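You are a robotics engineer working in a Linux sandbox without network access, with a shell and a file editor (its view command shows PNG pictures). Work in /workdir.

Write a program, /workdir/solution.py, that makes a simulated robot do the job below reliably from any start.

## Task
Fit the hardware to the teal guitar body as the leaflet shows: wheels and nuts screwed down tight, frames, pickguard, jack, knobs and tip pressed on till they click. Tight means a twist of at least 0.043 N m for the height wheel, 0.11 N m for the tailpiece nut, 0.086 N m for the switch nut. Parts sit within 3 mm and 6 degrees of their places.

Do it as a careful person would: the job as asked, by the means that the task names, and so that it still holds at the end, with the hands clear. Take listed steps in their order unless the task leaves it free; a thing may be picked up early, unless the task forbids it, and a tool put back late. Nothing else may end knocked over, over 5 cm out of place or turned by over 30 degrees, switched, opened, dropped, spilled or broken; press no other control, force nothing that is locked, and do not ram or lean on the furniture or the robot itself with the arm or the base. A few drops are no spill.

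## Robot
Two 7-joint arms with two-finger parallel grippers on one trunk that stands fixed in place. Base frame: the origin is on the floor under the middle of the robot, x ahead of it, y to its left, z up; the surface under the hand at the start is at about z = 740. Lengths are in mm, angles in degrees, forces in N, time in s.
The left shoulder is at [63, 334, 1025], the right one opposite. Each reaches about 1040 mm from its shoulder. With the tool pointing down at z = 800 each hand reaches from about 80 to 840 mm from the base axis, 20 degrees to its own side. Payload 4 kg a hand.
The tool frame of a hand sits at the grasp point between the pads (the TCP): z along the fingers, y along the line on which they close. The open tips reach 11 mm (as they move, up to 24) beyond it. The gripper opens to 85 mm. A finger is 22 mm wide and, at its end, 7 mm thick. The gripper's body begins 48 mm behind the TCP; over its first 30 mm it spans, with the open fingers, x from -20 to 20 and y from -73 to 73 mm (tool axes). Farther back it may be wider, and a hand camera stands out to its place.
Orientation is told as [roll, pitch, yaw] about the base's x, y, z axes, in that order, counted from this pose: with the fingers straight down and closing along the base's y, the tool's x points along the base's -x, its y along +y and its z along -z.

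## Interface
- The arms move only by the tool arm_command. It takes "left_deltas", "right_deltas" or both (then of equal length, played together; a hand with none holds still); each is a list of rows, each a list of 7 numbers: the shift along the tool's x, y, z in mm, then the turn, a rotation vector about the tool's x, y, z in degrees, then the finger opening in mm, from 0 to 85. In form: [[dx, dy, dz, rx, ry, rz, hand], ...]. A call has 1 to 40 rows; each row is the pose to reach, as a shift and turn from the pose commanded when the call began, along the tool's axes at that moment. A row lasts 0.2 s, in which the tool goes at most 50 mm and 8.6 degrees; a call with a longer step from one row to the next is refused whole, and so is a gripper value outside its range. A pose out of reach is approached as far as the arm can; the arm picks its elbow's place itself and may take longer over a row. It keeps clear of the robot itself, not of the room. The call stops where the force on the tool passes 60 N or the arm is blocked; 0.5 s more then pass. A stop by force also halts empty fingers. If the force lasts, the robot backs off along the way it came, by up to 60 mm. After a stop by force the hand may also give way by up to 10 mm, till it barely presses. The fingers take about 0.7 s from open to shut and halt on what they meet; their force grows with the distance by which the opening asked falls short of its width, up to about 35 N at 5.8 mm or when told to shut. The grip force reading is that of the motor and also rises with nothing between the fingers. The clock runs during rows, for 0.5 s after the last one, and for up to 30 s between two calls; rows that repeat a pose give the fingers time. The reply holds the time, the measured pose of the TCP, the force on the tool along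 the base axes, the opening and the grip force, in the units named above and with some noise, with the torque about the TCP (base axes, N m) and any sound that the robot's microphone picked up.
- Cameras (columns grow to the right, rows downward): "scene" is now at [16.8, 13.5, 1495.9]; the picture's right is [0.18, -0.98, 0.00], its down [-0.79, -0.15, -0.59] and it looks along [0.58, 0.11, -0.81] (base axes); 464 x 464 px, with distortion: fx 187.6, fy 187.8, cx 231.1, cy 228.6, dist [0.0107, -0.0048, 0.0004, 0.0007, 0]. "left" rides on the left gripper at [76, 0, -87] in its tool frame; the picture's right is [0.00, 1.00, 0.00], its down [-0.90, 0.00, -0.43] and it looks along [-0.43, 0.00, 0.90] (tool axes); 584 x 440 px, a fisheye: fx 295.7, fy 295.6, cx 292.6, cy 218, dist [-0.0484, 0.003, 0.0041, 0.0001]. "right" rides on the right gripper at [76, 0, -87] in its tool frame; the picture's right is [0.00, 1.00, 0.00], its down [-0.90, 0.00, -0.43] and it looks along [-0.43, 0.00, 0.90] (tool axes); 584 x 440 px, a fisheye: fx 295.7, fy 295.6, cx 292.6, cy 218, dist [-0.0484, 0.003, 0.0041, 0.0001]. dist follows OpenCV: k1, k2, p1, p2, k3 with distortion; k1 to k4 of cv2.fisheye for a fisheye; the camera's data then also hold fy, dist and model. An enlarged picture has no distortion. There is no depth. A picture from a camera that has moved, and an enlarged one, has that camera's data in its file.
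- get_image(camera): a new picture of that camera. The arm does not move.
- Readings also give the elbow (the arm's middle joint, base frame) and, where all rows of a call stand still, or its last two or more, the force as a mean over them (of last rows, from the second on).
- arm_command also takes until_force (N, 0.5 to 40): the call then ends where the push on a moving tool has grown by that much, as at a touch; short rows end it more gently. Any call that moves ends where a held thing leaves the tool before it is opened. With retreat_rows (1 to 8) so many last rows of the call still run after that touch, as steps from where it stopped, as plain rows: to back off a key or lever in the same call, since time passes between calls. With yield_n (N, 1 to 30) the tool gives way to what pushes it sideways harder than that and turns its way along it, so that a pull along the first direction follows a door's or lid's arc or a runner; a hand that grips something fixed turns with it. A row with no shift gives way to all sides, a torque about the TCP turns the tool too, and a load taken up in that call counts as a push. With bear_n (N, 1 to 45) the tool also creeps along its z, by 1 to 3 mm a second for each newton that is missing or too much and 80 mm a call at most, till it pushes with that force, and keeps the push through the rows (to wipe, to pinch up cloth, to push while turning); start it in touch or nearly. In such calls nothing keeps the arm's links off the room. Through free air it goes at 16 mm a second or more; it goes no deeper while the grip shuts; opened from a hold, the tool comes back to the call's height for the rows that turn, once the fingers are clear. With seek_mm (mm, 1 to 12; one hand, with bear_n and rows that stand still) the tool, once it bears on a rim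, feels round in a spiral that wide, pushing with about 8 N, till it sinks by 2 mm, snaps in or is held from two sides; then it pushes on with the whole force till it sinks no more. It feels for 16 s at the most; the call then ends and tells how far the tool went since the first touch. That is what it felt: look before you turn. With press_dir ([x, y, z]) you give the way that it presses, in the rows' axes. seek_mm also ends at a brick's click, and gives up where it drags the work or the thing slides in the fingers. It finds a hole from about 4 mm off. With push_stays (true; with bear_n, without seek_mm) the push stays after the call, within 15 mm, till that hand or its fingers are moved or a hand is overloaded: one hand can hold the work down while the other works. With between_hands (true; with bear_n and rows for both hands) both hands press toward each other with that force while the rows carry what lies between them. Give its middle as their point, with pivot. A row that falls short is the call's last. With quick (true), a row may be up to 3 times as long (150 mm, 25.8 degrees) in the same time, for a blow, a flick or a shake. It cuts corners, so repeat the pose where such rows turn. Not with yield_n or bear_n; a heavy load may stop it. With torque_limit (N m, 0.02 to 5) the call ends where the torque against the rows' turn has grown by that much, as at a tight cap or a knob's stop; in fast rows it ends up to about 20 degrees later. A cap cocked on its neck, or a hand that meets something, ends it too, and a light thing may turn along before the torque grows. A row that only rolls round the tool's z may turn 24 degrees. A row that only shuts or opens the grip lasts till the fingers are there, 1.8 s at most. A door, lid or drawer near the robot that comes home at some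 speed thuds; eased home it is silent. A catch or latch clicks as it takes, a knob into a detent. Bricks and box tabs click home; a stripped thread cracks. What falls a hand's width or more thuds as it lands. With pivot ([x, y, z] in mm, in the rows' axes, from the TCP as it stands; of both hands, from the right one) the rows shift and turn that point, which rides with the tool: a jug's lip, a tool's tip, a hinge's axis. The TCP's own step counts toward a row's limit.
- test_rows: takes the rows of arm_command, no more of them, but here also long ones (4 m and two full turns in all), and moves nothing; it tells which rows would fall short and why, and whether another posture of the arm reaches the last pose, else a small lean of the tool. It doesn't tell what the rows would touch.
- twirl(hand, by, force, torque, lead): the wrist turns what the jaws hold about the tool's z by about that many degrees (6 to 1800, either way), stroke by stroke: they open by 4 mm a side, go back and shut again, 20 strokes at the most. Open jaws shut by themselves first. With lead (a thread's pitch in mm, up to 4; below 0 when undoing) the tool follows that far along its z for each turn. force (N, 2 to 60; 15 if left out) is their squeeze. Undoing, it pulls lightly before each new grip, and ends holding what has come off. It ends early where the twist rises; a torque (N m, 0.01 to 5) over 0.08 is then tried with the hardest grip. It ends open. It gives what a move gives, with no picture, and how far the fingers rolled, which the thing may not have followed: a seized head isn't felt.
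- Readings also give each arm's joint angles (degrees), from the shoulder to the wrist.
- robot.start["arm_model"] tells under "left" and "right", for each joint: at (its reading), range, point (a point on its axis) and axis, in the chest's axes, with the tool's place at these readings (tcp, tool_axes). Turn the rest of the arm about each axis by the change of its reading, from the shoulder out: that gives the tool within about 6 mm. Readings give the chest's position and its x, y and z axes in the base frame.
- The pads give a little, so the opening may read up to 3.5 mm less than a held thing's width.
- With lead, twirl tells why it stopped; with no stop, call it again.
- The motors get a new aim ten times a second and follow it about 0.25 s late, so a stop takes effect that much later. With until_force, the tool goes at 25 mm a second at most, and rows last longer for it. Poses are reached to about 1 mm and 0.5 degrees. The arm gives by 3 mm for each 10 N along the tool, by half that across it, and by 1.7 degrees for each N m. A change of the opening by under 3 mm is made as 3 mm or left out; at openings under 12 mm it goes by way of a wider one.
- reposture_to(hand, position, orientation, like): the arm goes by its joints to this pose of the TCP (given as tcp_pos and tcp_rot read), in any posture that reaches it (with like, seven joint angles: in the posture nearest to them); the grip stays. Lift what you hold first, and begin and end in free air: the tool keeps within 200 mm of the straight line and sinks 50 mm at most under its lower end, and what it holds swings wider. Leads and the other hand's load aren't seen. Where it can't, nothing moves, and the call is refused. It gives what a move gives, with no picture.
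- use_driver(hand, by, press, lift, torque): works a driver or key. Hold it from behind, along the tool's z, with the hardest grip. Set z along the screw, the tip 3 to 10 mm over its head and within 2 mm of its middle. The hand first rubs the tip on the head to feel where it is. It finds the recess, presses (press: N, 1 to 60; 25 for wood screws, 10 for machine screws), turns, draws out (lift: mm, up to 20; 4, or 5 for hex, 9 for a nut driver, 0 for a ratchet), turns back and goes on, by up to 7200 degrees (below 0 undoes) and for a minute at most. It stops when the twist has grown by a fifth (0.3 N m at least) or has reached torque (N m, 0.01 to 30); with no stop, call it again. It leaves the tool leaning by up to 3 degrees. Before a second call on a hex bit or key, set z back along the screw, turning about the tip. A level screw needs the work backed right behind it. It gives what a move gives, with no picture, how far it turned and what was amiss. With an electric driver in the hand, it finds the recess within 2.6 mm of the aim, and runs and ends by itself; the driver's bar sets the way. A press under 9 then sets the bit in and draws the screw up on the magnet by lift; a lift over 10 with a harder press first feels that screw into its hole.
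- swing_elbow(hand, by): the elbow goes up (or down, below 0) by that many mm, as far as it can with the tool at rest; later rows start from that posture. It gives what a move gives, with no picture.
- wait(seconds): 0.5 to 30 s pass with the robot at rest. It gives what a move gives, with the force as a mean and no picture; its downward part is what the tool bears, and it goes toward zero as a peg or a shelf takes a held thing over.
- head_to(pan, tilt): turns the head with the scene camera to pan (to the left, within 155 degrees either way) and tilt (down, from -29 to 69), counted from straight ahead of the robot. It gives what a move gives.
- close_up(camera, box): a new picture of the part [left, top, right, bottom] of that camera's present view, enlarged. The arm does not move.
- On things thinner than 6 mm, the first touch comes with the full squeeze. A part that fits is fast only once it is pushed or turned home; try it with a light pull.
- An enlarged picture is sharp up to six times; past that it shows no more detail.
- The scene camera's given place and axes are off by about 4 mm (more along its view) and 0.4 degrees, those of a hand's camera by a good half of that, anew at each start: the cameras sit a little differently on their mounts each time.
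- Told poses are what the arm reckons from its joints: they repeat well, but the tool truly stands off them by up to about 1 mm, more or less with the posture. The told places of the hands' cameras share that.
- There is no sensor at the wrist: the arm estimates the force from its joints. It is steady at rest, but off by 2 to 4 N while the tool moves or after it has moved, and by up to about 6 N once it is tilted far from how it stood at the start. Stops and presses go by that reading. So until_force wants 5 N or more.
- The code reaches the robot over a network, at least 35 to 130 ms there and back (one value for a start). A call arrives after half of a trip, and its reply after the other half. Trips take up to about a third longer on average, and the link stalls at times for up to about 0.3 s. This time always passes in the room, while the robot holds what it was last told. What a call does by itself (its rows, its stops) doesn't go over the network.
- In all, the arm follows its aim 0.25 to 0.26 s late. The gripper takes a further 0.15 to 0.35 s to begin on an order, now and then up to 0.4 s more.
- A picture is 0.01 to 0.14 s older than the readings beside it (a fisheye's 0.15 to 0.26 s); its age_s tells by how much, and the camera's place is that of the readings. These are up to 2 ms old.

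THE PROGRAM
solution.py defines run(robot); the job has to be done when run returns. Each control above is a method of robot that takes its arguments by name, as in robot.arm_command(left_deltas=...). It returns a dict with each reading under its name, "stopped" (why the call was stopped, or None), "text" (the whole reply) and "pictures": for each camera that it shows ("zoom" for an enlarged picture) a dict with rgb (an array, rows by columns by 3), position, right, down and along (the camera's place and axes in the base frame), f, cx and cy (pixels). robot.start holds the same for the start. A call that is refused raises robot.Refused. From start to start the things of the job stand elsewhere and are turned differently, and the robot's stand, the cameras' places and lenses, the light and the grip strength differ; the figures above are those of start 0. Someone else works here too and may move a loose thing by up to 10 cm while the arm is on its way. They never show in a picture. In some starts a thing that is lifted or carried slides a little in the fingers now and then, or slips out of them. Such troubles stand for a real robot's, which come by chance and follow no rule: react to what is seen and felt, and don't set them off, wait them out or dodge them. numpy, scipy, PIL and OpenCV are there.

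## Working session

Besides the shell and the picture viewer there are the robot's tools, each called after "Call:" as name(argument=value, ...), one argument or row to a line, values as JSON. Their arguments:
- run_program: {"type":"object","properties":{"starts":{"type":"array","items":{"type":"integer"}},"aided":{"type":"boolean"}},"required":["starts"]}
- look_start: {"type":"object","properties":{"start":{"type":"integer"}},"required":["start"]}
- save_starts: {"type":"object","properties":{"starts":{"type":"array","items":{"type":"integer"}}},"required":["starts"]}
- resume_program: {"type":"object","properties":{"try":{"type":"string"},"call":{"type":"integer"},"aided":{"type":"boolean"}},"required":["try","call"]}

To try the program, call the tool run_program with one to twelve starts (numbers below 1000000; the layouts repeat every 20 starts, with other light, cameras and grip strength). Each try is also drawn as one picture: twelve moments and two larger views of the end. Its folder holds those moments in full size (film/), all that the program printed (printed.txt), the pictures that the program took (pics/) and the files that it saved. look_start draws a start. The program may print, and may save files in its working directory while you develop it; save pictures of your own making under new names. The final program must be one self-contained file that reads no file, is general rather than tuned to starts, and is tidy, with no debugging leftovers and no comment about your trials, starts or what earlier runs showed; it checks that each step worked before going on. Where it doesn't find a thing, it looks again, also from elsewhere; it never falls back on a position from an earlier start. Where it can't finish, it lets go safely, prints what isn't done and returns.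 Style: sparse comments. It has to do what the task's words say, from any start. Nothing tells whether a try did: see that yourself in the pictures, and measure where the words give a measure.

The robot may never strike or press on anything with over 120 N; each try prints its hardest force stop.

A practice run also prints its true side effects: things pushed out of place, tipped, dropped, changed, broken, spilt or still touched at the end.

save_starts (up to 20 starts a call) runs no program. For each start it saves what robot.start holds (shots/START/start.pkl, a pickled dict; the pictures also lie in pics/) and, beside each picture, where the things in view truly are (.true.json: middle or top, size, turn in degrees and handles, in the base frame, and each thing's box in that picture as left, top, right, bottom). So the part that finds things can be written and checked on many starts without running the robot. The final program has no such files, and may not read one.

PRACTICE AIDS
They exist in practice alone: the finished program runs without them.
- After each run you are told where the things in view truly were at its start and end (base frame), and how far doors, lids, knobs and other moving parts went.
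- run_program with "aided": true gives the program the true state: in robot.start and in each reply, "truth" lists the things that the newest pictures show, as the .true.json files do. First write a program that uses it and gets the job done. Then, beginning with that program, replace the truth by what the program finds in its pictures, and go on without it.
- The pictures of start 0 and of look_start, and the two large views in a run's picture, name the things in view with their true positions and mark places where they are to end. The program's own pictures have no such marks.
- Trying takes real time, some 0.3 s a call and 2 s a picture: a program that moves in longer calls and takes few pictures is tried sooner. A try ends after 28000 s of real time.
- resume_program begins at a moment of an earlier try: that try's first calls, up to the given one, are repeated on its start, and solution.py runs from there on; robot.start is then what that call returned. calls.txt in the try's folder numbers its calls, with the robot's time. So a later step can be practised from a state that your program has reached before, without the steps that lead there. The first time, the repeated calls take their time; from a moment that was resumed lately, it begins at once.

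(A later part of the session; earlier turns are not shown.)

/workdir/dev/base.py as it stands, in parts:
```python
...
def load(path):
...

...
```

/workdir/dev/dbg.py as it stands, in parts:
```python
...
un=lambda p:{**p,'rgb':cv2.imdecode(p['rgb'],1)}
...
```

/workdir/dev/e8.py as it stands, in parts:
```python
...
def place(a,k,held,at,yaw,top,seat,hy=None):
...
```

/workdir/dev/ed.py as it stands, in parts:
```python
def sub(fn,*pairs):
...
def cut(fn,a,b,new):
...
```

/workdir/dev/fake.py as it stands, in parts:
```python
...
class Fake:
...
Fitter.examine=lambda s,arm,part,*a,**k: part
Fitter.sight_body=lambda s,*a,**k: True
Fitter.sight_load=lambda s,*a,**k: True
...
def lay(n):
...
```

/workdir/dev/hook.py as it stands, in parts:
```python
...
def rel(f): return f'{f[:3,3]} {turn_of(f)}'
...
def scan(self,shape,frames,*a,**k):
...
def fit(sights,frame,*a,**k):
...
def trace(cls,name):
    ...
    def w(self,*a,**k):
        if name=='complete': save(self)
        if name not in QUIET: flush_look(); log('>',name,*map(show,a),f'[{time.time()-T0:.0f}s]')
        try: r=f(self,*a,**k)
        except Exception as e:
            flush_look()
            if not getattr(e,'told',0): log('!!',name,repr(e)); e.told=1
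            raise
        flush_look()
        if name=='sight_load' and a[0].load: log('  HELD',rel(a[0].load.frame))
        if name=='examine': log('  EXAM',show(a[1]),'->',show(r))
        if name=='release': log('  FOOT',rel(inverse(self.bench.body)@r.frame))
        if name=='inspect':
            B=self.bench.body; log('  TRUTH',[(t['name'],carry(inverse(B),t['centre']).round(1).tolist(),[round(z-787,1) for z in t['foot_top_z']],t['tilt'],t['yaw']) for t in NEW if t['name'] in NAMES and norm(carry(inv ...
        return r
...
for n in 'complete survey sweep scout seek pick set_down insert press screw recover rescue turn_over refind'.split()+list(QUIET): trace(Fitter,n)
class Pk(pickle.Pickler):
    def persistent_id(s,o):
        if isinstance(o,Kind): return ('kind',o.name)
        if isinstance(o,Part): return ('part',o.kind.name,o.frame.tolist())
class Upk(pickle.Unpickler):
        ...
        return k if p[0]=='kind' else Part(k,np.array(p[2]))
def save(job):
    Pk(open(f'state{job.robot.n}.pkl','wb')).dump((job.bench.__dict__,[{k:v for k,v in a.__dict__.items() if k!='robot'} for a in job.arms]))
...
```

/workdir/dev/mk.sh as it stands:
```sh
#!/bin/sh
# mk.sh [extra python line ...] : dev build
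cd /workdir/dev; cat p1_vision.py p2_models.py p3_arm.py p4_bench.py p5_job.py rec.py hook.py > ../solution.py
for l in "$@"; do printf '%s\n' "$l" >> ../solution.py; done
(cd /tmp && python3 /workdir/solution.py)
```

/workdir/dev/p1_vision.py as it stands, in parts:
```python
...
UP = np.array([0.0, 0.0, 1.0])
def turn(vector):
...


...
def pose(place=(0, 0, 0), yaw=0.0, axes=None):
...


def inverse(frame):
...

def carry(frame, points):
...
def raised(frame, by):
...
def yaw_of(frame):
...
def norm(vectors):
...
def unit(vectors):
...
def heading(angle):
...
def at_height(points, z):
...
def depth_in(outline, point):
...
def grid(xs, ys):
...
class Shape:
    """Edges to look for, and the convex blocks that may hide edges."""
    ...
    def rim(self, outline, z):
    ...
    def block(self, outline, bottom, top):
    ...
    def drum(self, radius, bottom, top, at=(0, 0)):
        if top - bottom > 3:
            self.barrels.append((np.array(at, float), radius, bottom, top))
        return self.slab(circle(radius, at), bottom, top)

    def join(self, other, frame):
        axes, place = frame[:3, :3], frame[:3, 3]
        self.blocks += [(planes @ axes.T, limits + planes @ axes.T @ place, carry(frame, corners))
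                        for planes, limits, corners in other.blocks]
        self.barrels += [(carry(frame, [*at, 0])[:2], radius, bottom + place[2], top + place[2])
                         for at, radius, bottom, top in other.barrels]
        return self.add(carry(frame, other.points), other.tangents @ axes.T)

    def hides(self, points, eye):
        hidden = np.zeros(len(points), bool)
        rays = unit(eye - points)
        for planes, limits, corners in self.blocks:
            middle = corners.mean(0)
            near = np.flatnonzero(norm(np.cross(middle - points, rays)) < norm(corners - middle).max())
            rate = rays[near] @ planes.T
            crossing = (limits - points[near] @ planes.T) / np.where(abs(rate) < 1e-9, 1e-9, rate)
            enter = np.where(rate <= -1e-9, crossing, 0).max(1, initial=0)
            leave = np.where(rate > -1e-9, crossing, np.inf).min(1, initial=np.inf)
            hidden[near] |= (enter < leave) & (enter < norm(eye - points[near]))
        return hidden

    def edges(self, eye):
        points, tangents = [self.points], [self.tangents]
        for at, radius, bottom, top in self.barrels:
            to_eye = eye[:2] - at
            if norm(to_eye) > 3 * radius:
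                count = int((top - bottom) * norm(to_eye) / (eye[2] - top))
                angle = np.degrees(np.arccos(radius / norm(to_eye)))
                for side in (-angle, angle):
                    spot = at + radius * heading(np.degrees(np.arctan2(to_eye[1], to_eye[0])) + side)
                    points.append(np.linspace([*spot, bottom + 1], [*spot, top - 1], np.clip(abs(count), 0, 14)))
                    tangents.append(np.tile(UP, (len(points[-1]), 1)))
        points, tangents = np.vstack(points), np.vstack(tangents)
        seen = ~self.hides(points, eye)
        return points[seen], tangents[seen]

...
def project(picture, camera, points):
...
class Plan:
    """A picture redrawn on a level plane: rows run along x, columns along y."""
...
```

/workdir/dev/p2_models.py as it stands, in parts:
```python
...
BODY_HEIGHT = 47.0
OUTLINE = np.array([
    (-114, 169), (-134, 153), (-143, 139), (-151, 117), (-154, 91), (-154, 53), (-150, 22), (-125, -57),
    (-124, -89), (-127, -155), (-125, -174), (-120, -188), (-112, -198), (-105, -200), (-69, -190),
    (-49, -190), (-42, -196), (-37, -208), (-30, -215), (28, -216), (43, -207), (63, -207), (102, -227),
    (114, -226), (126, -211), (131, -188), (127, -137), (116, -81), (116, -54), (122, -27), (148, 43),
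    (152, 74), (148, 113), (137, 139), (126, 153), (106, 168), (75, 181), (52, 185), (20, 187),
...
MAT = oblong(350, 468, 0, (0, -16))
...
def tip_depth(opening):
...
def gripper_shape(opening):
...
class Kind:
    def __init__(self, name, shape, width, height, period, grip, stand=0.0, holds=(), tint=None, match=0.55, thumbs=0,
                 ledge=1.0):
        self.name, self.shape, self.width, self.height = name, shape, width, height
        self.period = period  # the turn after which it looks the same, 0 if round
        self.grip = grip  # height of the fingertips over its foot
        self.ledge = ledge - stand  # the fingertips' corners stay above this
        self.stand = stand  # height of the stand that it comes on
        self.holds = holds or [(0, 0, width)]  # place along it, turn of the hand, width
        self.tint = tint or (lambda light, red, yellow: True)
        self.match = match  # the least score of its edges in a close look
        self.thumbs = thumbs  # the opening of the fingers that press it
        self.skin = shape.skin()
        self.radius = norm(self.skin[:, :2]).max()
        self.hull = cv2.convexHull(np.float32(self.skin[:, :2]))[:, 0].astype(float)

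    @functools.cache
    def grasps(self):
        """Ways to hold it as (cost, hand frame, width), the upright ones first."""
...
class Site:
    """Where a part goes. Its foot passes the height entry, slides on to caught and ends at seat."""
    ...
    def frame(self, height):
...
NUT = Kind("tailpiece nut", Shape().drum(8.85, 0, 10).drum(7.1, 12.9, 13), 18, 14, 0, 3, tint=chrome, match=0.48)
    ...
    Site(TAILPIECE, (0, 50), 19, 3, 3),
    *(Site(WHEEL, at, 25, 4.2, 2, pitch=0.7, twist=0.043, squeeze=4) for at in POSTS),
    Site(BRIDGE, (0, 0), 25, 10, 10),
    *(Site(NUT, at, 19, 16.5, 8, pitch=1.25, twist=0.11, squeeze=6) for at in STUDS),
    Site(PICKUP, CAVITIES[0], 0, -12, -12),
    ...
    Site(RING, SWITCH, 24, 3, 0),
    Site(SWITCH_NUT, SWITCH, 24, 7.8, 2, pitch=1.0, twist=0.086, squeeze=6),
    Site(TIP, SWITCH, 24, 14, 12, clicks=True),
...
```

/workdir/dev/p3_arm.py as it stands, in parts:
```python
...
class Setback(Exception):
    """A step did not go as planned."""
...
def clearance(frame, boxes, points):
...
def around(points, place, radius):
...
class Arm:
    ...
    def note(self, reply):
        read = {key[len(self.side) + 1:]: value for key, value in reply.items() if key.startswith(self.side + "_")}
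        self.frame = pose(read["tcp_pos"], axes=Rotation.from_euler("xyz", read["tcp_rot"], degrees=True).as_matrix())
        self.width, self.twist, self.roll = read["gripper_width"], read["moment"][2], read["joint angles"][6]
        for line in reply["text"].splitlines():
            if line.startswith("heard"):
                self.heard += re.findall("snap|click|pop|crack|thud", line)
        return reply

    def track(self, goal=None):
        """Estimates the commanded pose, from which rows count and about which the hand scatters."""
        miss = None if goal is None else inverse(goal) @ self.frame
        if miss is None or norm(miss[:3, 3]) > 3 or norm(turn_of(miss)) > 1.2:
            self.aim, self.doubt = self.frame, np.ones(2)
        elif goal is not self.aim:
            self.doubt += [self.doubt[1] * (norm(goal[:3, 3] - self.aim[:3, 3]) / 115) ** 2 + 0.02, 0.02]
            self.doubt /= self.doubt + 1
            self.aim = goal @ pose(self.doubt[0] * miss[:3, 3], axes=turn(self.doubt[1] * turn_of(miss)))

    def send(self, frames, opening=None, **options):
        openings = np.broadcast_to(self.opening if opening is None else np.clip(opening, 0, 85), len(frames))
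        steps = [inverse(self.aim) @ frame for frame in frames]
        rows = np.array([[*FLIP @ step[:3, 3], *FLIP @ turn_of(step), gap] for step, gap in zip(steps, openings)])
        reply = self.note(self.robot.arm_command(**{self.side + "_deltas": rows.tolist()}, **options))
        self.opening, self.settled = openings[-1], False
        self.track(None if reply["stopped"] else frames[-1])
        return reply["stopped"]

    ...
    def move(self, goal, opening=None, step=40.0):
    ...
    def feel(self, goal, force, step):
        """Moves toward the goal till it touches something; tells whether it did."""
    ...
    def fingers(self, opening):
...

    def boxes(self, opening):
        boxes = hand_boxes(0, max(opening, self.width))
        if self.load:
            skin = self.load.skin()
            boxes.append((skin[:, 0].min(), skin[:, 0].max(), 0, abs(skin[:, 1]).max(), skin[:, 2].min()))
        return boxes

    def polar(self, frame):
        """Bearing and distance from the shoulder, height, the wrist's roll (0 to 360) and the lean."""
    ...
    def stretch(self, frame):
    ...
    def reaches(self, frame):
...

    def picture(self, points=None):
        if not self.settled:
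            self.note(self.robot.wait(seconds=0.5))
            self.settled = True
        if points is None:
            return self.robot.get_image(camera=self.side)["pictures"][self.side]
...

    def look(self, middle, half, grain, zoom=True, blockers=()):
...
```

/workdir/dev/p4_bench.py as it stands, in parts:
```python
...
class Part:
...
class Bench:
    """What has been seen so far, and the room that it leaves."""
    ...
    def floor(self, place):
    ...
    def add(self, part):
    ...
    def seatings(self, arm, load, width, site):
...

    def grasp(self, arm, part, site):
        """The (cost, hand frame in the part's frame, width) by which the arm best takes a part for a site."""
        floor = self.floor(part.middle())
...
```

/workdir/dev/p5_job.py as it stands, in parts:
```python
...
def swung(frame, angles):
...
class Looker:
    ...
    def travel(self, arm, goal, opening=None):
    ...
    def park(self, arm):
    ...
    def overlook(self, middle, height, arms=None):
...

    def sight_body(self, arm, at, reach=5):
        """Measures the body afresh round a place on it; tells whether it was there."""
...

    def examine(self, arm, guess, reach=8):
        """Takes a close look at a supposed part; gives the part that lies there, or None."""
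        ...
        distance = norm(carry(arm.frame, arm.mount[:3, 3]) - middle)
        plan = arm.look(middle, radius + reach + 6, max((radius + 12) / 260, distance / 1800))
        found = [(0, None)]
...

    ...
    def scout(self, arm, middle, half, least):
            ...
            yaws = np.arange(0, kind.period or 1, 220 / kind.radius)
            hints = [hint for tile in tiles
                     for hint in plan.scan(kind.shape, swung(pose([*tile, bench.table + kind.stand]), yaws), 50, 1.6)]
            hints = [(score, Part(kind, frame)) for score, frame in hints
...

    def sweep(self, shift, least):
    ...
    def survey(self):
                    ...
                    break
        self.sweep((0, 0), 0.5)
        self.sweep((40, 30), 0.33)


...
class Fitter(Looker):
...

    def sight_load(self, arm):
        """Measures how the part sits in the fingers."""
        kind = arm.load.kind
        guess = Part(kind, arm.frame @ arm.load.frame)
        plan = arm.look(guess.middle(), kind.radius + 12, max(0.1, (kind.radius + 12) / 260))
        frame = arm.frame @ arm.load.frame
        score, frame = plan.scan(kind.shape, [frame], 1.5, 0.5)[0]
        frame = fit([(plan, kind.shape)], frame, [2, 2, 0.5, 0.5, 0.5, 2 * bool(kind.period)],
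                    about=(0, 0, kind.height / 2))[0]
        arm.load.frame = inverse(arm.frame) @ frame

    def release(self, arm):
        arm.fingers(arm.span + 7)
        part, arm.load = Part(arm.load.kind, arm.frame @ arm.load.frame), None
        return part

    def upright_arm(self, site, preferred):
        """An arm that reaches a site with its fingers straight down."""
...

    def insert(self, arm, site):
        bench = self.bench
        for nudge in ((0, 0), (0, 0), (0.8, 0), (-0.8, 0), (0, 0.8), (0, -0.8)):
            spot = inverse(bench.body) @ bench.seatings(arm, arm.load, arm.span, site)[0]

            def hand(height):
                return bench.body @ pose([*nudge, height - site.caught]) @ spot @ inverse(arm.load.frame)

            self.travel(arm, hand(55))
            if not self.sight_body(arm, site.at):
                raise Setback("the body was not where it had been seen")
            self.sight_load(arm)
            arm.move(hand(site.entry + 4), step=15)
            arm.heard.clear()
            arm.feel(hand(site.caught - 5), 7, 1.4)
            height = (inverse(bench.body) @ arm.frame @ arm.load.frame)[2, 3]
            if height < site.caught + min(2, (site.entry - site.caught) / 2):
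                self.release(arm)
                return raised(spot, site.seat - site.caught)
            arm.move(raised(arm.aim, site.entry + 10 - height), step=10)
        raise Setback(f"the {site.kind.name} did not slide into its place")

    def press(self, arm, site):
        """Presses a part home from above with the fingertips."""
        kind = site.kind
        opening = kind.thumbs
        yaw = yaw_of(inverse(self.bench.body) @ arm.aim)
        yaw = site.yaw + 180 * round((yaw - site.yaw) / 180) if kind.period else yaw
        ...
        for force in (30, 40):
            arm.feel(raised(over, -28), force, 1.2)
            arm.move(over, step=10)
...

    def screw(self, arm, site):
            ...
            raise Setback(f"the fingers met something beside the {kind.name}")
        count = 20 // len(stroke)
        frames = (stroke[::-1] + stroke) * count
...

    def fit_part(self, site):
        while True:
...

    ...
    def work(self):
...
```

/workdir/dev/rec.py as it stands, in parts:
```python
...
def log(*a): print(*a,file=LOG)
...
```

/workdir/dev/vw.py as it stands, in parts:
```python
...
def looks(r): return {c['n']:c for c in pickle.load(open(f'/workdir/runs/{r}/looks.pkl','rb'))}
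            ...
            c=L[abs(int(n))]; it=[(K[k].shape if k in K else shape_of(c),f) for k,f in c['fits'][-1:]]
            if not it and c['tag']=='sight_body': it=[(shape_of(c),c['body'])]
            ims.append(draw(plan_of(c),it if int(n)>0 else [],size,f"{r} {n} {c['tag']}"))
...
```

View /workdir/runs/018_start9/sheet0.jpg

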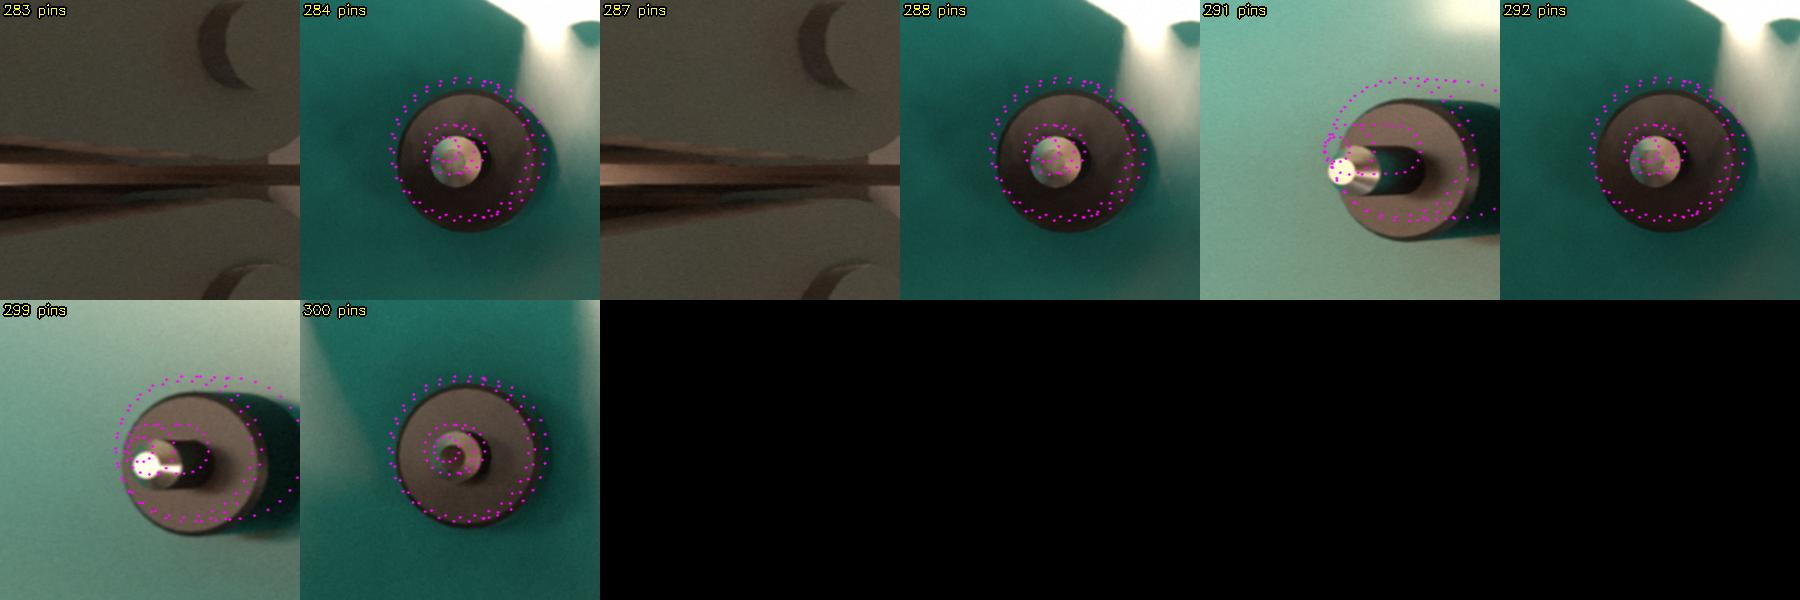

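```bash
cd /workdir/dev; for r in 016_start0 016_start9; do sed -n '/sweep 40/,/> complete/p' ../runs/$r/log.txt | grep EXAM | grep -v None; sed -n '1,/> complete/p' ../runs/$r/log.txt | grep "EXAM.*None" | sed 's/EXAM//;s/-> None//;s/\.[0-9]*//g;s/  */ /g' | tr '\n' ';'; echo; done
cat > t2.py <<'E'
from vw import *
import time
exec(open('p5_job.py').read()); src=open('hook.py').read(); exec(src[src.index('class Pk'):src.index('def save')])
for r in sys.argv[1:]:
    L=looks(r); st=sorted(glob.glob(f'../runs/{r}/state*.pkl'),key=lambda s:int(s.split('state')[-1][:-4]))[0]
    b,_=Upk(open(st,'rb')).load(); print(r)
    for c in [c for c in L.values() if c['tag']=='scout'][:6]:
        pl=Plan(un(c['pic']),*c['args']); out=[]
        for p in b['loose']:
            d=p.frame[:2,3]-c['args'][1][:2]
            if (abs(d)<[150,200]).all():
                tile=c['args'][1][:2]+(np.floor((d+[150,200])/100)*100+50-[150,200]); k=p.kind
                h=pl.scan(k.shape,swung(pose([*tile,740+k.stand]),np.arange(0,k.period or 1,220/k.radius)),50,1.6)
                s=max([s for s,f in h if norm(f[:2,3]-p.frame[:2,3])<6],default=0); s2=pl.scan(k.shape,[p.frame],3,1.6)[0][0]
                if s<0.6: out.append(f'{k.name} {s:.2f}/{s2:.2f}')
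        print('  ',*out)
E
python3 t2.py 016_start0 016_start9
```

```text
  EXAM bridge[612.4 354.3 740. ] -> bridge[611.8 357.5 740. ]
 height wheel[650 357 740 ] ; height wheel[576 357 740 ] ; bridge[853 313 740 ] ; bridge[ 501 -178 740 ] ; bridge[ 620 -433 740 ] ; bridge[ 923 -478 740 ] ; bridge[ 710 -178 740 ] ; bridge[861 212 740 ] ; bridge[855 306 740 ] ; bridge[429 102 740 ] ; bridge[497 288 740 ] ;
  EXAM pickup[ 415.9 -264.1  740. ] -> pickup[ 415.1 -265.   740. ]
  EXAM bridge[481.4 605.6 740. ] -> bridge[480.3 605.  740. ]
 tailpiece nut[382 297 740 ] ; height wheel[381 299 740 ] ; knob[477 571 740 ] ; knob[485 638 740 ] ; bridge[ 486 -128 740 ] ; bridge[ 433 -268 740 ] ; bridge[ 844 -428 740 ] ; bridge[ 617 -128 740 ] ; bridge[680 264 740] ; bridge[528 341 740 ] ; bridge[330 160 740 ] ; bridge[489 674 740 ] ;
016_start0
   pickup 0.57/0.58
  
  
  
   bridge 0.47/0.44
  
016_start9
   pickup frame 0.55/0.56 pickup 0.59/0.63 jack 0.56/0.56 switch nut 0.59/0.59 pickup 0.32/0.32
  
  
  
   bridge 0.39/0.38
  
```

```bash
cd /workdir/dev; python3 - <<'E'
from ed import *
sub('p1_vision.py','self.barrels.append((np.array(at, float), radius, bottom, top))','self.barrels.append((np.array([[*at, bottom], [*at, top]], float), radius))',
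'''        self.barrels += [(carry(frame, [*at, 0])[:2], radius, bottom + place[2], top + place[2])
                         for at, radius, bottom, top in other.barrels]
''','''        self.barrels += [(carry(frame, ends), radius) for ends, radius in other.barrels]
''','''    def hides(self''','''    def only(self, wanted):
        shape, keep = Shape(), [wanted(point) for point in self.points]
        shape.blocks, shape.barrels = self.blocks, [barrel for barrel in self.barrels if wanted(barrel[0][0])]
        return shape.add(self.points[keep], self.tangents[keep])

    def hides(self''')
cut('p1_vision.py','        for at, radius, bottom, top in self.barrels:','        points, tangents = np.vstack(points)','''        for (foot, top), radius in self.barrels:
            axis = unit(top - foot)
            aside = np.cross(axis, eye - foot)
            if norm(aside) > 3 * radius:
                count, near = int(1.2 * norm(top - foot) * norm(aside) / norm(eye - foot)), radius / norm(aside)
                for side in (-1, 1):
                    out = radius * (side * np.sqrt(1 - near ** 2) * unit(aside) + near * np.cross(unit(aside), axis))
                    points.append(np.linspace(foot + axis + out, top - axis + out, count))
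                    tangents.append(np.tile(axis, (count, 1)))
''')
sub('p2_models.py','''[:, 0].astype(float)
''','''[:, 0].astype(float)
        self.outline = shape.only(lambda point: not period or depth_in(self.hull, point) < 2)
        self.grain = max(0.1, (self.radius + 12) / 260)
''',"Site(NUT, at, 19, 16.5, 8,","Site(NUT, at, 19, 16.5, 8.5,","squeeze=6) for","squeeze=8) for","0.086, squeeze=6","0.086, squeeze=8","0.043, squeeze=4","0.043, squeeze=5")
sub('p3_arm.py','def send(self, frames, opening=None, **options):','def send(self, frames, opening=None, touching=False, **options):',
'''        self.track(None if reply["stopped"] else frames[-1])
''','''        if touching or norm(self.force) > 6:
            self.aim = frames[-1]
        self.track(None if reply["stopped"] else frames[-1])
''','''        self.width, self.twist, self.roll = read["gripper_width"], read["moment"][2], read["joint angles"][6]
''','''        self.width, self.roll = read["gripper_width"], read["joint angles"][6]
        self.force, self.moment = np.array(read["wrist_force"]), np.array(read["moment"])
''','''        miss = None if goal is None else inverse(goal) @ self.frame
''','''        if goal is not None and goal is self.aim:
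            return
        miss = None if goal is None else inverse(goal) @ self.frame
''','        elif goal is not self.aim:','        else:',
'''    def picture(self, points=None):
        if not self.settled:
            self.note(self.robot.wait(seconds=0.5))
            self.settled = True
''','''    def picture(self, points=None):
        self.settle()
''','''    def boxes(self''','''    def settle(self):
        if not self.settled:
            self.note(self.robot.wait(seconds=0.5))
            self.settled = True

    def twist(self, place):
        """The torque about the upright through a place, which reads steadily only at rest."""
        self.settle()
        return (self.moment + np.cross(self.frame[:3, 3] - place, self.force) / 1000)[2]

    def boxes(self''')
sub('p4_bench.py','''    def grasp(self''','''    def marks(self, site):
        """The edges on the body that a site's part has to meet."""
        hull = carry(site.frame(0), at_height(site.kind.hull, 0))[:, :2]
        return self.shape().only(lambda point: depth_in(hull, point) > -3)

    def peek(self, arm, hand, site):
        """A frame near the given one, from which neither the load nor the fingers hide the site."""
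        marks = carry(self.body, self.marks(site).points)
        screen = gripper_shape(arm.width).join(arm.load.kind.shape, arm.load.frame)
        options, obstacles = [], around(self.obstacles(), hand[:3, 3], 260)
        for shift in grid((0, 15, 30, 50), (0, -25, 25, -50, 50)):
            frame = pose(turn([0, 0, yaw_of(hand)]) @ [*shift, 0]) @ hand
            if not shift.any() or arm.reaches(frame) and clearance(frame, arm.boxes(0), obstacles) > 6:
                points = carry(inverse(frame), marks)
                seen = ~screen.hides(points, arm.mount[:3, 3]) & (project(arm.lens, arm.mount, points)[:, 1] > 5)
                options.append((seen.mean() - norm(shift) / 200, frame))
        return max(options, key=lambda option: option[0])[1]

    def grasp(self''')
cut('p5_job.py','    def sight_body(self','    def examine(self','''    def overlook_body(self, arm):
        bench, shape = self.bench, self.bench.shape().rim(OUTLINE, -1.5)
        if self.overlook(bench.body[:3, 3], 270, [arm]):
            plan = arm.look(bench.body[:3, 3], 330, 0.9, zoom=False)
            score, guess = plan.scan(shape, swung(bench.body, range(-30, 31)), 105, 2.7)[0]
            if score > 0.35:
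                bench.body = fit([(plan, shape)], guess, [5, 5, 0, 0, 0, 3], (3, 2, 1.5, 1.5))[0]
                return
        raise Setback("the guitar body was lost from sight")

    def sight_site(self, arm, site):
        """Measures the body afresh; gives its frame as told by the site's own edges, or None if it has moved."""
        bench, shape, at = self.bench, self.bench.shape(), np.array([*site.at, 0])
        level = pose([*carry(bench.body, at)[:2], bench.table + BODY_HEIGHT], yaw_of(bench.body))
        blockers = [(arm.load.kind.shape, arm.frame @ arm.load.frame)] if arm.load else []
        plan = arm.look(level[:3, 3] + 5 * UP, 90, 0.2, blockers=blockers)
        score, guess = plan.scan(shape, [frame @ pose(-at) for frame in swung(level, (0, -1, 1))], 6, 0.6)[0]
        if score > 0.45:
            bench.body = fit([(plan, shape)], guess, [3, 3, 0.3, 0.05, 0.05, 0.5], about=at)[0]
            slack = [1, 1, 0, 0, 0, 0.5 * bool(site.kind.period)]
            return fit([(plan, bench.marks(site))], bench.body, slack, (1, 0.6, 0.4, 0.3), about=at)[0]

''')
sub('p5_job.py','max((radius + 12) / 260, distance / 1800)','max(kind.grain, distance / 1800)',
'''            hints = [hint for tile in tiles
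                     for hint in plan.scan(kind.shape, swung(pose([*tile, bench.table + kind.stand]), yaws), 50, 1.6)]''',
'''            hints = [hint for tile in tiles
                     for hint in plan.scan(kind.outline, swung(pose([*tile, bench.table + kind.stand]), yaws), 50, 1.6)]''',
'''        self.sweep((0, 0), 0.5)
''','''        self.overlook_body(self.arms[0])
        self.sweep((0, 0), 0.5)
''','''            self.sight_body(arm, site.at)
''','''            self.sight_site(arm, site)
''')
cut('p5_job.py','    def sight_load(self','    def release(self','''    def sight_load(self, arm):
        """Measures how the part sits in the fingers, where it may have slid or swung."""
        kind, hand = arm.load.kind, arm.frame
        shape, middle = Shape().join(kind.shape, arm.load.frame), arm.load.middle()
        plan = arm.look(carry(hand, middle), kind.radius + 14, kind.grain)
        pads, hand = np.array([0, 0, 3 - tip_depth(arm.span)]), arm.frame
        pitches = np.arange(-8, 9) * (3 if kind.period else 5)
        slides = [hand @ pose(pads + z * UP, axes=turn([0, pitch, 0])) @ pose(-pads)
                  for z in np.arange(-9, 5, 1.5) for pitch in pitches]
        steady, slid = (plan.scan(shape, frames, reach, 0.5)[0] for frames, reach in (([hand], 1.5), (slides, 6)))
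        if slid[0] > steady[0] + 0.05:
            frame = fit([(plan, shape)], slid[1], [3, 1, 3, 0.3, 5, 1], about=middle)[0]
        else:
            frame = fit([(plan, shape)], steady[1], [2, 1, 0.2, 0.3, 0.5, 1], about=middle)[0]
        arm.load.frame = inverse(hand) @ frame @ arm.load.frame

''')
cut('p5_job.py','    def insert(self','    def press(self','''    def insert(self, arm, site):
        """Slides the load into its place and lets go; gives its frame on the body."""
        bench = self.bench
        for nudge in [(0, 0), (0, 0), *0.9 * heading([180, 0, 90, 270]), *1.6 * heading([135, 315, 225, 45])]:
            spot = inverse(bench.body) @ bench.seatings(arm, arm.load, arm.span, site)[0]

            def hand(body, height):
                return body @ pose([*nudge, height - site.caught]) @ spot @ inverse(arm.load.frame)

            self.travel(arm, bench.peek(arm, hand(bench.body, max(site.entry + 20, 38)), site))
            body = self.sight_site(arm, site)
            if body is None:
                self.overlook_body(arm)
                raise Setback("the body was not where it had been seen")
            arm.move(hand(body, max(site.entry + 20, 38)), step=25)
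            self.sight_load(arm)
            arm.move(hand(body, site.entry + 4), step=15)
            arm.heard.clear()
            arm.feel(hand(body, site.caught - 5), 7, 1.4)
            height = (inverse(body) @ arm.frame @ arm.load.frame)[2, 3]
            if height < site.caught + min(2.5, (site.entry - site.caught) / 2):
                self.release(arm)
                return raised(spot, site.seat - site.caught)
            arm.move(raised(arm.aim, site.entry + 10 - height), step=10)
        raise Setback(f"the {site.kind.name} did not slide into its place")

''')
sub('p5_job.py','arm.feel(raised(over, -28), force, 1.2)','arm.feel(raised(over, -38), force, 1.5)')
cut('p5_job.py','        count = 20 // len(stroke)','    def fit_part(self','''
        def wind(frames, openings):
            if arm.send(frames, openings, touching=True, quick=True):
                arm.fingers(wide)
                raise Setback(f"the hand met something while turning the {kind.name}")

        cycle, grips = stroke + stroke[::-1], [shut] * len(stroke) + [wide] * len(stroke)
        strokes = int(((site.caught - site.seat) / site.pitch + 0.3) * 360 / np.ptp(angles))
        twists = [0]
        for _ in range(12):
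            while strokes > 0:
                count = min(strokes, 40 // len(cycle))
                wind(cycle * count, grips * count)
                strokes -= count
            test = [axis @ pose(yaw=angles[0] - angle) @ inverse(axis) @ middle for angle in range(0, 41, 8)]
            wind(test + test[-1:], 0)
            gripped = arm.twist(axis[:3, 3])
            arm.fingers(wide)
            twists.append(gripped - arm.twist(axis[:3, 3]))
            if min(twists[-2:]) > max(1.1 * site.twist, 0.07):
                return
            wind(test[::-1], wide)
            strokes = 0 if twists[-1] > 0.07 else int(220 / np.ptp(angles))
        raise Setback(f"the {kind.name} did not get tight")

    def inspect(self, arm, site, spot):
        """Checks that a part sits in its place, and notes it as fitted."""
        bench, kind = self.bench, site.kind
        arm.move(raised(arm.aim, bench.body[2, 3] + 85 - arm.aim[2, 3]), max(arm.opening, kind.width + 7), step=20)
        for _ in range(2):
            part = Part(kind, bench.body @ spot)
            plan = arm.look(part.middle(), kind.radius + 14, kind.grain,
                            blockers=[(bench.shape().block(MAT, -40, 0), bench.body)])
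            if plan.scan(kind.shape, [part.frame], 1.5, 0.5 + kind.radius / 150)[0][0] > 0.5:
                return bench.fitted.append(Part(kind, spot))
            self.sight_site(arm, site)
        raise Setback(f"the {kind.name} is not seen in its place")

''')
sub('hook.py',"'sight_body'","'sight_site'","        if name=='release':","        if name=='sight_site' and r is not None: log('  LOCAL',rel(inverse(self.bench.body@a[1].frame(0))@r@a[1].frame(0)))\n        if name=='release':",
"QUIET=(","""_tw=Arm.twist
def twist(self,p):
    r=_tw(self,p)
    if self.opening>0: log('  TWIST',round(self.last-r,3))
    self.last=r; return r
Arm.twist=twist
QUIET=(""")
sub('fake.py',"Fitter.sight_body=lambda s,*a,**k: True","Fitter.sight_site=lambda s,*a,**k: s.bench.body\nArm.settle=lambda s:0")
sub('vw.py',"'sight_body'","'sight_site'")
E
sed -i 's/scan(k.shape/scan(k.outline/g' t2.py; python3 t2.py 016_start0 016_start9 | grep -v "^ *$"; python3 fake.py 0 1 15 2>&1 | tail -12 | grep -v "^ *[~F]"
```

```text
016_start0
016_start9
   pickup frame 0.56/0.57 jack 0.56/0.56 switch nut 0.59/0.59
    raise Setback(f"the {arm.side} arm has no free way")
Setback: the right arm has no free way
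   strain 175.93581421940462
   pickguard right dist 726 cost 10 tilt 3 w 55
   jack right dist 535 cost 16 tilt 0 w 16
0 20 sim 840 cpu 12
   pickup frame right dist 818 cost 30 tilt 24 w 46
   jack right dist 596 cost 16 tilt 0 w 16
1 20 sim 842 cpu 10
   pickup frame right dist 781 cost 34 tilt 12 w 10
15 10 sim 486 cpu 5
```

```bash
cd /workdir/dev; cat > t3.py <<'E'
import sys; sys.argv=['x']; exec(open('fake.py').read())
_w=Bench.way
def way(s,arm,goal,op):
    try: return _w(s,arm,goal,op)
    except Setback:
        print(arm.polar(arm.aim),arm.polar(goal),arm.stretch(arm.aim),arm.stretch(goal),carry(inverse(s.leaflet),arm.aim[:3,3]),carry(inverse(s.leaflet),goal[:3,3])); sys.exit()
Bench.way=way
R=Fake(15); J=Fitter(R); [J.park(a) for a in J.arms]; lay(15); J.work()
E
python3 t3.py | tail -2; ./mk.sh
```

```text
   pickup frame right dist 781 cost 34 tilt 12 w 10
[  3.56 773.36 778.85 182.44  11.93   1.25] [  4.76 442.13 796.85 175.24  12.     0.  ] 711.3005662338597 385.39692985246097 [  40.45 -288.53   38.85] [-290.77 -275.93   56.85]
```

Call:
run_program(
  starts=[0,1,7,9],
  aided=true,
)

```text
start 0: the program ran to its end; ended at 730 s after 482 calls; force stops 0; side effects: gb wheel0 is still touched; picture: runs/019_start0/film.png
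truly, at the start (base frame, mm): cream pickup middle [462.0, -229.0, 753.0], turned -96.0 degrees; black pickup middle [444.0, -316.0, 753.0], turned -84.0 degrees; guitar bridge middle [613.0, 358.0, 747.0], turned -91.0 degrees; tailpiece middle [621.0, 493.0, 748.0], turned 108.0 degrees; control plate middle [723.0, 450.0, 753.0], turned -79.0 degrees; switch ring middle [721.0, -400.0, 753.0], turned -97.0 degrees; pickup frame middle [642.0, -227.0, 744.0], turned -104.0 degrees; pickup frame middle [647.0, -310.0, 744.0], turned -99.0 degrees; height wheel middle [505.0, 376.0, 744.0], turned 58.0 degrees; tailpiece nut middle [435.0, 623.0, 747.0], turned -80.0 degrees; height wheel middle [765.0, 323.0, 744.0], turned 90.0 degrees; tailpiece nut middle [576.0, 557.0, 747.0], turned -78.0 degrees; gold dome knob middle [441.0, 389.0, 749.0], turned 102.0 degrees; gold dome knob middle [491.0, 487.0, 749.0], turned 94.0 degrees; gold dome knob middle [527.0, 561.0, 749.0], turned 73.0 degrees; gold dome knob middle [541.0, 327.0, 749.0], turned 147.0 degrees
truly, at the end (base frame, mm): cream pickup middle [462.0, -229.0, 753.0], turned -96.0 degrees; black pickup middle [444.0, -316.0, 753.0], turned -84.0 degrees; guitar bridge middle [613.0, 358.0, 747.0], turned -91.0 degrees; tailpiece middle [598.0, 132.0, 798.0], turned 91.0 degrees; control plate middle [723.0, 450.0, 753.0], turned -79.0 degrees; pickup frame middle [642.0, -227.0, 744.0], turned -104.0 degrees; pickup frame middle [647.0, -310.0, 744.0], turned -99.0 degrees; height wheel middle [561.0, 83.0, 866.0], turned 14.0 degrees; tailpiece nut middle [435.0, 623.0, 747.0], turned -80.0 degrees; height wheel middle [561.0, 82.0, 793.0], turned 60.0 degrees; tailpiece nut middle [576.0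, 557.0, 747.0], turned -78.0 degrees; gold dome knob middle [441.0, 389.0, 749.0], turned 102.0 degrees; gold dome knob middle [491.0, 487.0, 749.0], turned 94.0 degrees; gold dome knob middle [527.0, 561.0, 749.0], turned 73.0 degrees; gold dome knob middle [541.0, 327.0, 749.0], turned 147.0 degrees; switch nut middle [496.0, -379.0, 744.0], turned -54.0 degrees
FAILED

start 1: the program ran to its end; ended at 734 s after 474 calls; force stops 0; side effects: gb wheel1 is still touched; picture: runs/019_start1/film.png
truly, at the start (base frame, mm): cream pickup middle [382.0, -163.0, 753.0], turned 17.0 degrees; black pickup middle [422.0, -289.0, 753.0], turned 85.0 degrees; guitar bridge middle [398.0, 530.0, 747.0], turned 119.0 degrees; tailpiece middle [569.0, 462.0, 748.0], turned -4.0 degrees; control plate middle [641.0, 501.0, 753.0], turned -105.0 degrees; switch ring middle [765.0, -245.0, 753.0], turned -127.0 degrees; pickup frame middle [858.0, -148.0, 744.0], turned -109.0 degrees; pickup frame middle [553.0, -182.0, 744.0], turned -117.0 degrees; height wheel middle [384.0, 383.0, 744.0], turned -93.0 degrees; tailpiece nut middle [450.0, 612.0, 747.0], turned 21.0 degrees; height wheel middle [526.0, 458.0, 744.0], turned 136.0 degrees; tailpiece nut middle [446.0, 417.0, 747.0], turned -5.0 degrees; gold dome knob middle [352.0, 143.0, 749.0], turned 48.0 degrees; gold dome knob middle [738.0, 539.0, 749.0], turned -1.0 degrees; gold dome knob middle [508.0, 373.0, 749.0], turned -39.0 degrees; gold dome knob middle [496.0, 530.0, 749.0], turned -70.0 degrees
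truly, at the end (base frame, mm): cream pickup middle [382.0, -163.0, 753.0], turned 17.0 degrees; black pickup middle [422.0, -289.0, 753.0], turned 85.0 degrees; guitar bridge middle [398.0, 530.0, 747.0], turned 119.0 degrees; tailpiece middle [548.0, 182.0, 798.0], turned -90.0 degrees; control plate middle [641.0, 501.0, 753.0], turned -105.0 degrees; switch ring middle [765.0, -245.0, 753.0], turned -127.0 degrees; pickup frame middle [858.0, -148.0, 744.0], turned -109.0 degrees; pickup frame middle [553.0, -182.0, 744.0], turned -117.0 degrees; height wheel middle [511.0, 132.0, 793.0], turned -122.0 degrees; tailpiece nut middle [450.0, 612.0, 747.0], turned 21.0 degrees; height wheel middle [512.0, 134.0, 866.0], turned 90.0 degrees; tailpiece nut middle [446.0, 417.0, 747.0], turned -5.0 degrees; gold dome knob middle [352.0, 143.0, 749.0], turned 48.0 degrees; gold dome knob middle [738.0, 539.0, 749.0], turned -1.0 degrees; gold dome knob middle [508.0, 373.0, 749.0], turned -39.0 degrees; gold dome knob middle [496.0, 530.0, 749.0], turned -70.0 degrees
FAILED

start 7: the program ran to its end; ended at 891 s after 486 calls; force stops 0; side effects: none; picture: runs/019_start7/film.png
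truly, at the start (base frame, mm): cream pickup middle [543.0, -270.0, 753.0], turned -90.0 degrees; black pickup middle [418.0, -351.0, 753.0], turned -173.0 degrees; guitar bridge middle [637.0, 395.0, 747.0], turned -57.0 degrees; tailpiece middle [647.0, 493.0, 748.0], turned -16.0 degrees; control plate middle [748.0, 386.0, 753.0], turned -102.0 degrees; switch ring middle [718.0, -422.0, 753.0], turned -76.0 degrees; pickup frame middle [849.0, -385.0, 744.0], turned 12.0 degrees; pickup frame middle [573.0, -404.0, 744.0], turned 94.0 degrees; height wheel middle [436.0, 310.0, 744.0], turned 50.0 degrees; tailpiece nut middle [506.0, 466.0, 747.0], turned 33.0 degrees; height wheel middle [511.0, 510.0, 744.0], turned -153.0 degrees; tailpiece nut middle [573.0, 503.0, 747.0], turned -166.0 degrees; gold dome knob middle [479.0, 381.0, 749.0], turned -29.0 degrees; gold dome knob middle [403.0, 258.0, 749.0], turned 60.0 degrees; gold dome knob middle [662.0, 295.0, 749.0], turned -88.0 degrees; gold dome knob middle [557.0, 315.0, 749.0], turned -134.0 degrees
truly, at the end (base frame, mm): cream pickup middle [543.0, -270.0, 753.0], turned -90.0 degrees; black pickup middle [418.0, -351.0, 753.0], turned -173.0 degrees; guitar bridge middle [637.0, 395.0, 747.0], turned -57.0 degrees; tailpiece middle [598.0, 83.0, 798.0], turned -90.0 degrees; control plate middle [748.0, 386.0, 753.0], turned -102.0 degrees; switch ring middle [718.0, -422.0, 753.0], turned -76.0 degrees; pickup frame middle [849.0, -385.0, 744.0], turned 12.0 degrees; pickup frame middle [573.0, -404.0, 744.0], turned 94.0 degrees; height wheel middle [561.0, 32.0, 793.0], turned 20.0 degrees; tailpiece nut middle [506.0, 466.0, 747.0], turned 33.0 degrees; height wheel middle [635.0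, 32.0, 793.0], turned 147.0 degrees; tailpiece nut middle [573.0, 503.0, 747.0], turned -166.0 degrees; gold dome knob middle [479.0, 381.0, 749.0], turned -29.0 degrees; gold dome knob middle [403.0, 258.0, 749.0], turned 60.0 degrees; gold dome knob middle [557.0, 315.0, 749.0], turned -134.0 degrees; switch nut middle [650.0, -289.0, 744.0], turned -42.0 degrees
FAILED

start 9: the program ran to its end; ended at 848 s after 474 calls; force stops 0; side effects: none; picture: runs/019_start9/film.png
truly, at the start (base frame, mm): cream pickup middle [415.0, -266.0, 753.0], turned -179.0 degrees; black pickup middle [344.0, -254.0, 753.0], turned -176.0 degrees; guitar bridge middle [480.0, 604.0, 747.0], turned -7.0 degrees; tailpiece middle [357.0, 528.0, 748.0], turned -85.0 degrees; control plate middle [621.0, 502.0, 753.0], turned -60.0 degrees; switch ring middle [712.0, -207.0, 753.0], turned -109.0 degrees; pickup frame middle [490.0, -162.0, 744.0], turned -87.0 degrees; pickup frame middle [521.0, -246.0, 744.0], turned -60.0 degrees; height wheel middle [535.0, 591.0, 744.0], turned 116.0 degrees; tailpiece nut middle [486.0, 531.0, 747.0], turned -169.0 degrees; height wheel middle [363.0, 476.0, 744.0], turned -100.0 degrees; tailpiece nut middle [354.0, 438.0, 747.0], turned 107.0 degrees; gold dome knob middle [710.0, 544.0, 749.0], turned -86.0 degrees; gold dome knob middle [528.0, 407.0, 749.0], turned 31.0 degrees; gold dome knob middle [445.0, 454.0, 749.0], turned -117.0 degrees; gold dome knob middle [401.0, 428.0, 749.0], turned -146.0 degrees
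truly, at the end (base frame, mm): cream pickup middle [415.0, -266.0, 753.0], turned -179.0 degrees; black pickup middle [344.0, -254.0, 753.0], turned -176.0 degrees; guitar bridge middle [480.0, 604.0, 747.0], turned -7.0 degrees; tailpiece middle [498.0, 182.0, 798.0], turned -90.0 degrees; control plate middle [621.0, 502.0, 753.0], turned -60.0 degrees; switch ring middle [712.0, -207.0, 753.0], turned -109.0 degrees; pickup frame middle [490.0, -162.0, 744.0], turned -87.0 degrees; pickup frame middle [521.0, -246.0, 744.0], turned -60.0 degrees; height wheel middle [535.0, 132.0, 793.0], turned 56.0 degrees; tailpiece nut middle [486.0, 531.0, 747.0], turned -169.0 degrees; height wheel middle [461.0, 132.0, 793.0], turned -163.0 degrees; tailpiece nut middle [354.0, 438.0, 747.0], turned 107.0 degrees; gold dome knob middle [710.0, 544.0, 749.0], turned -86.0 degrees; gold dome knob middle [528.0, 407.0, 749.0], turned 31.0 degrees; gold dome knob middle [445.0, 454.0, 749.0], turned -117.0 degrees; gold dome knob middle [401.0, 428.0, 749.0], turned -146.0 degrees
FAILED
```

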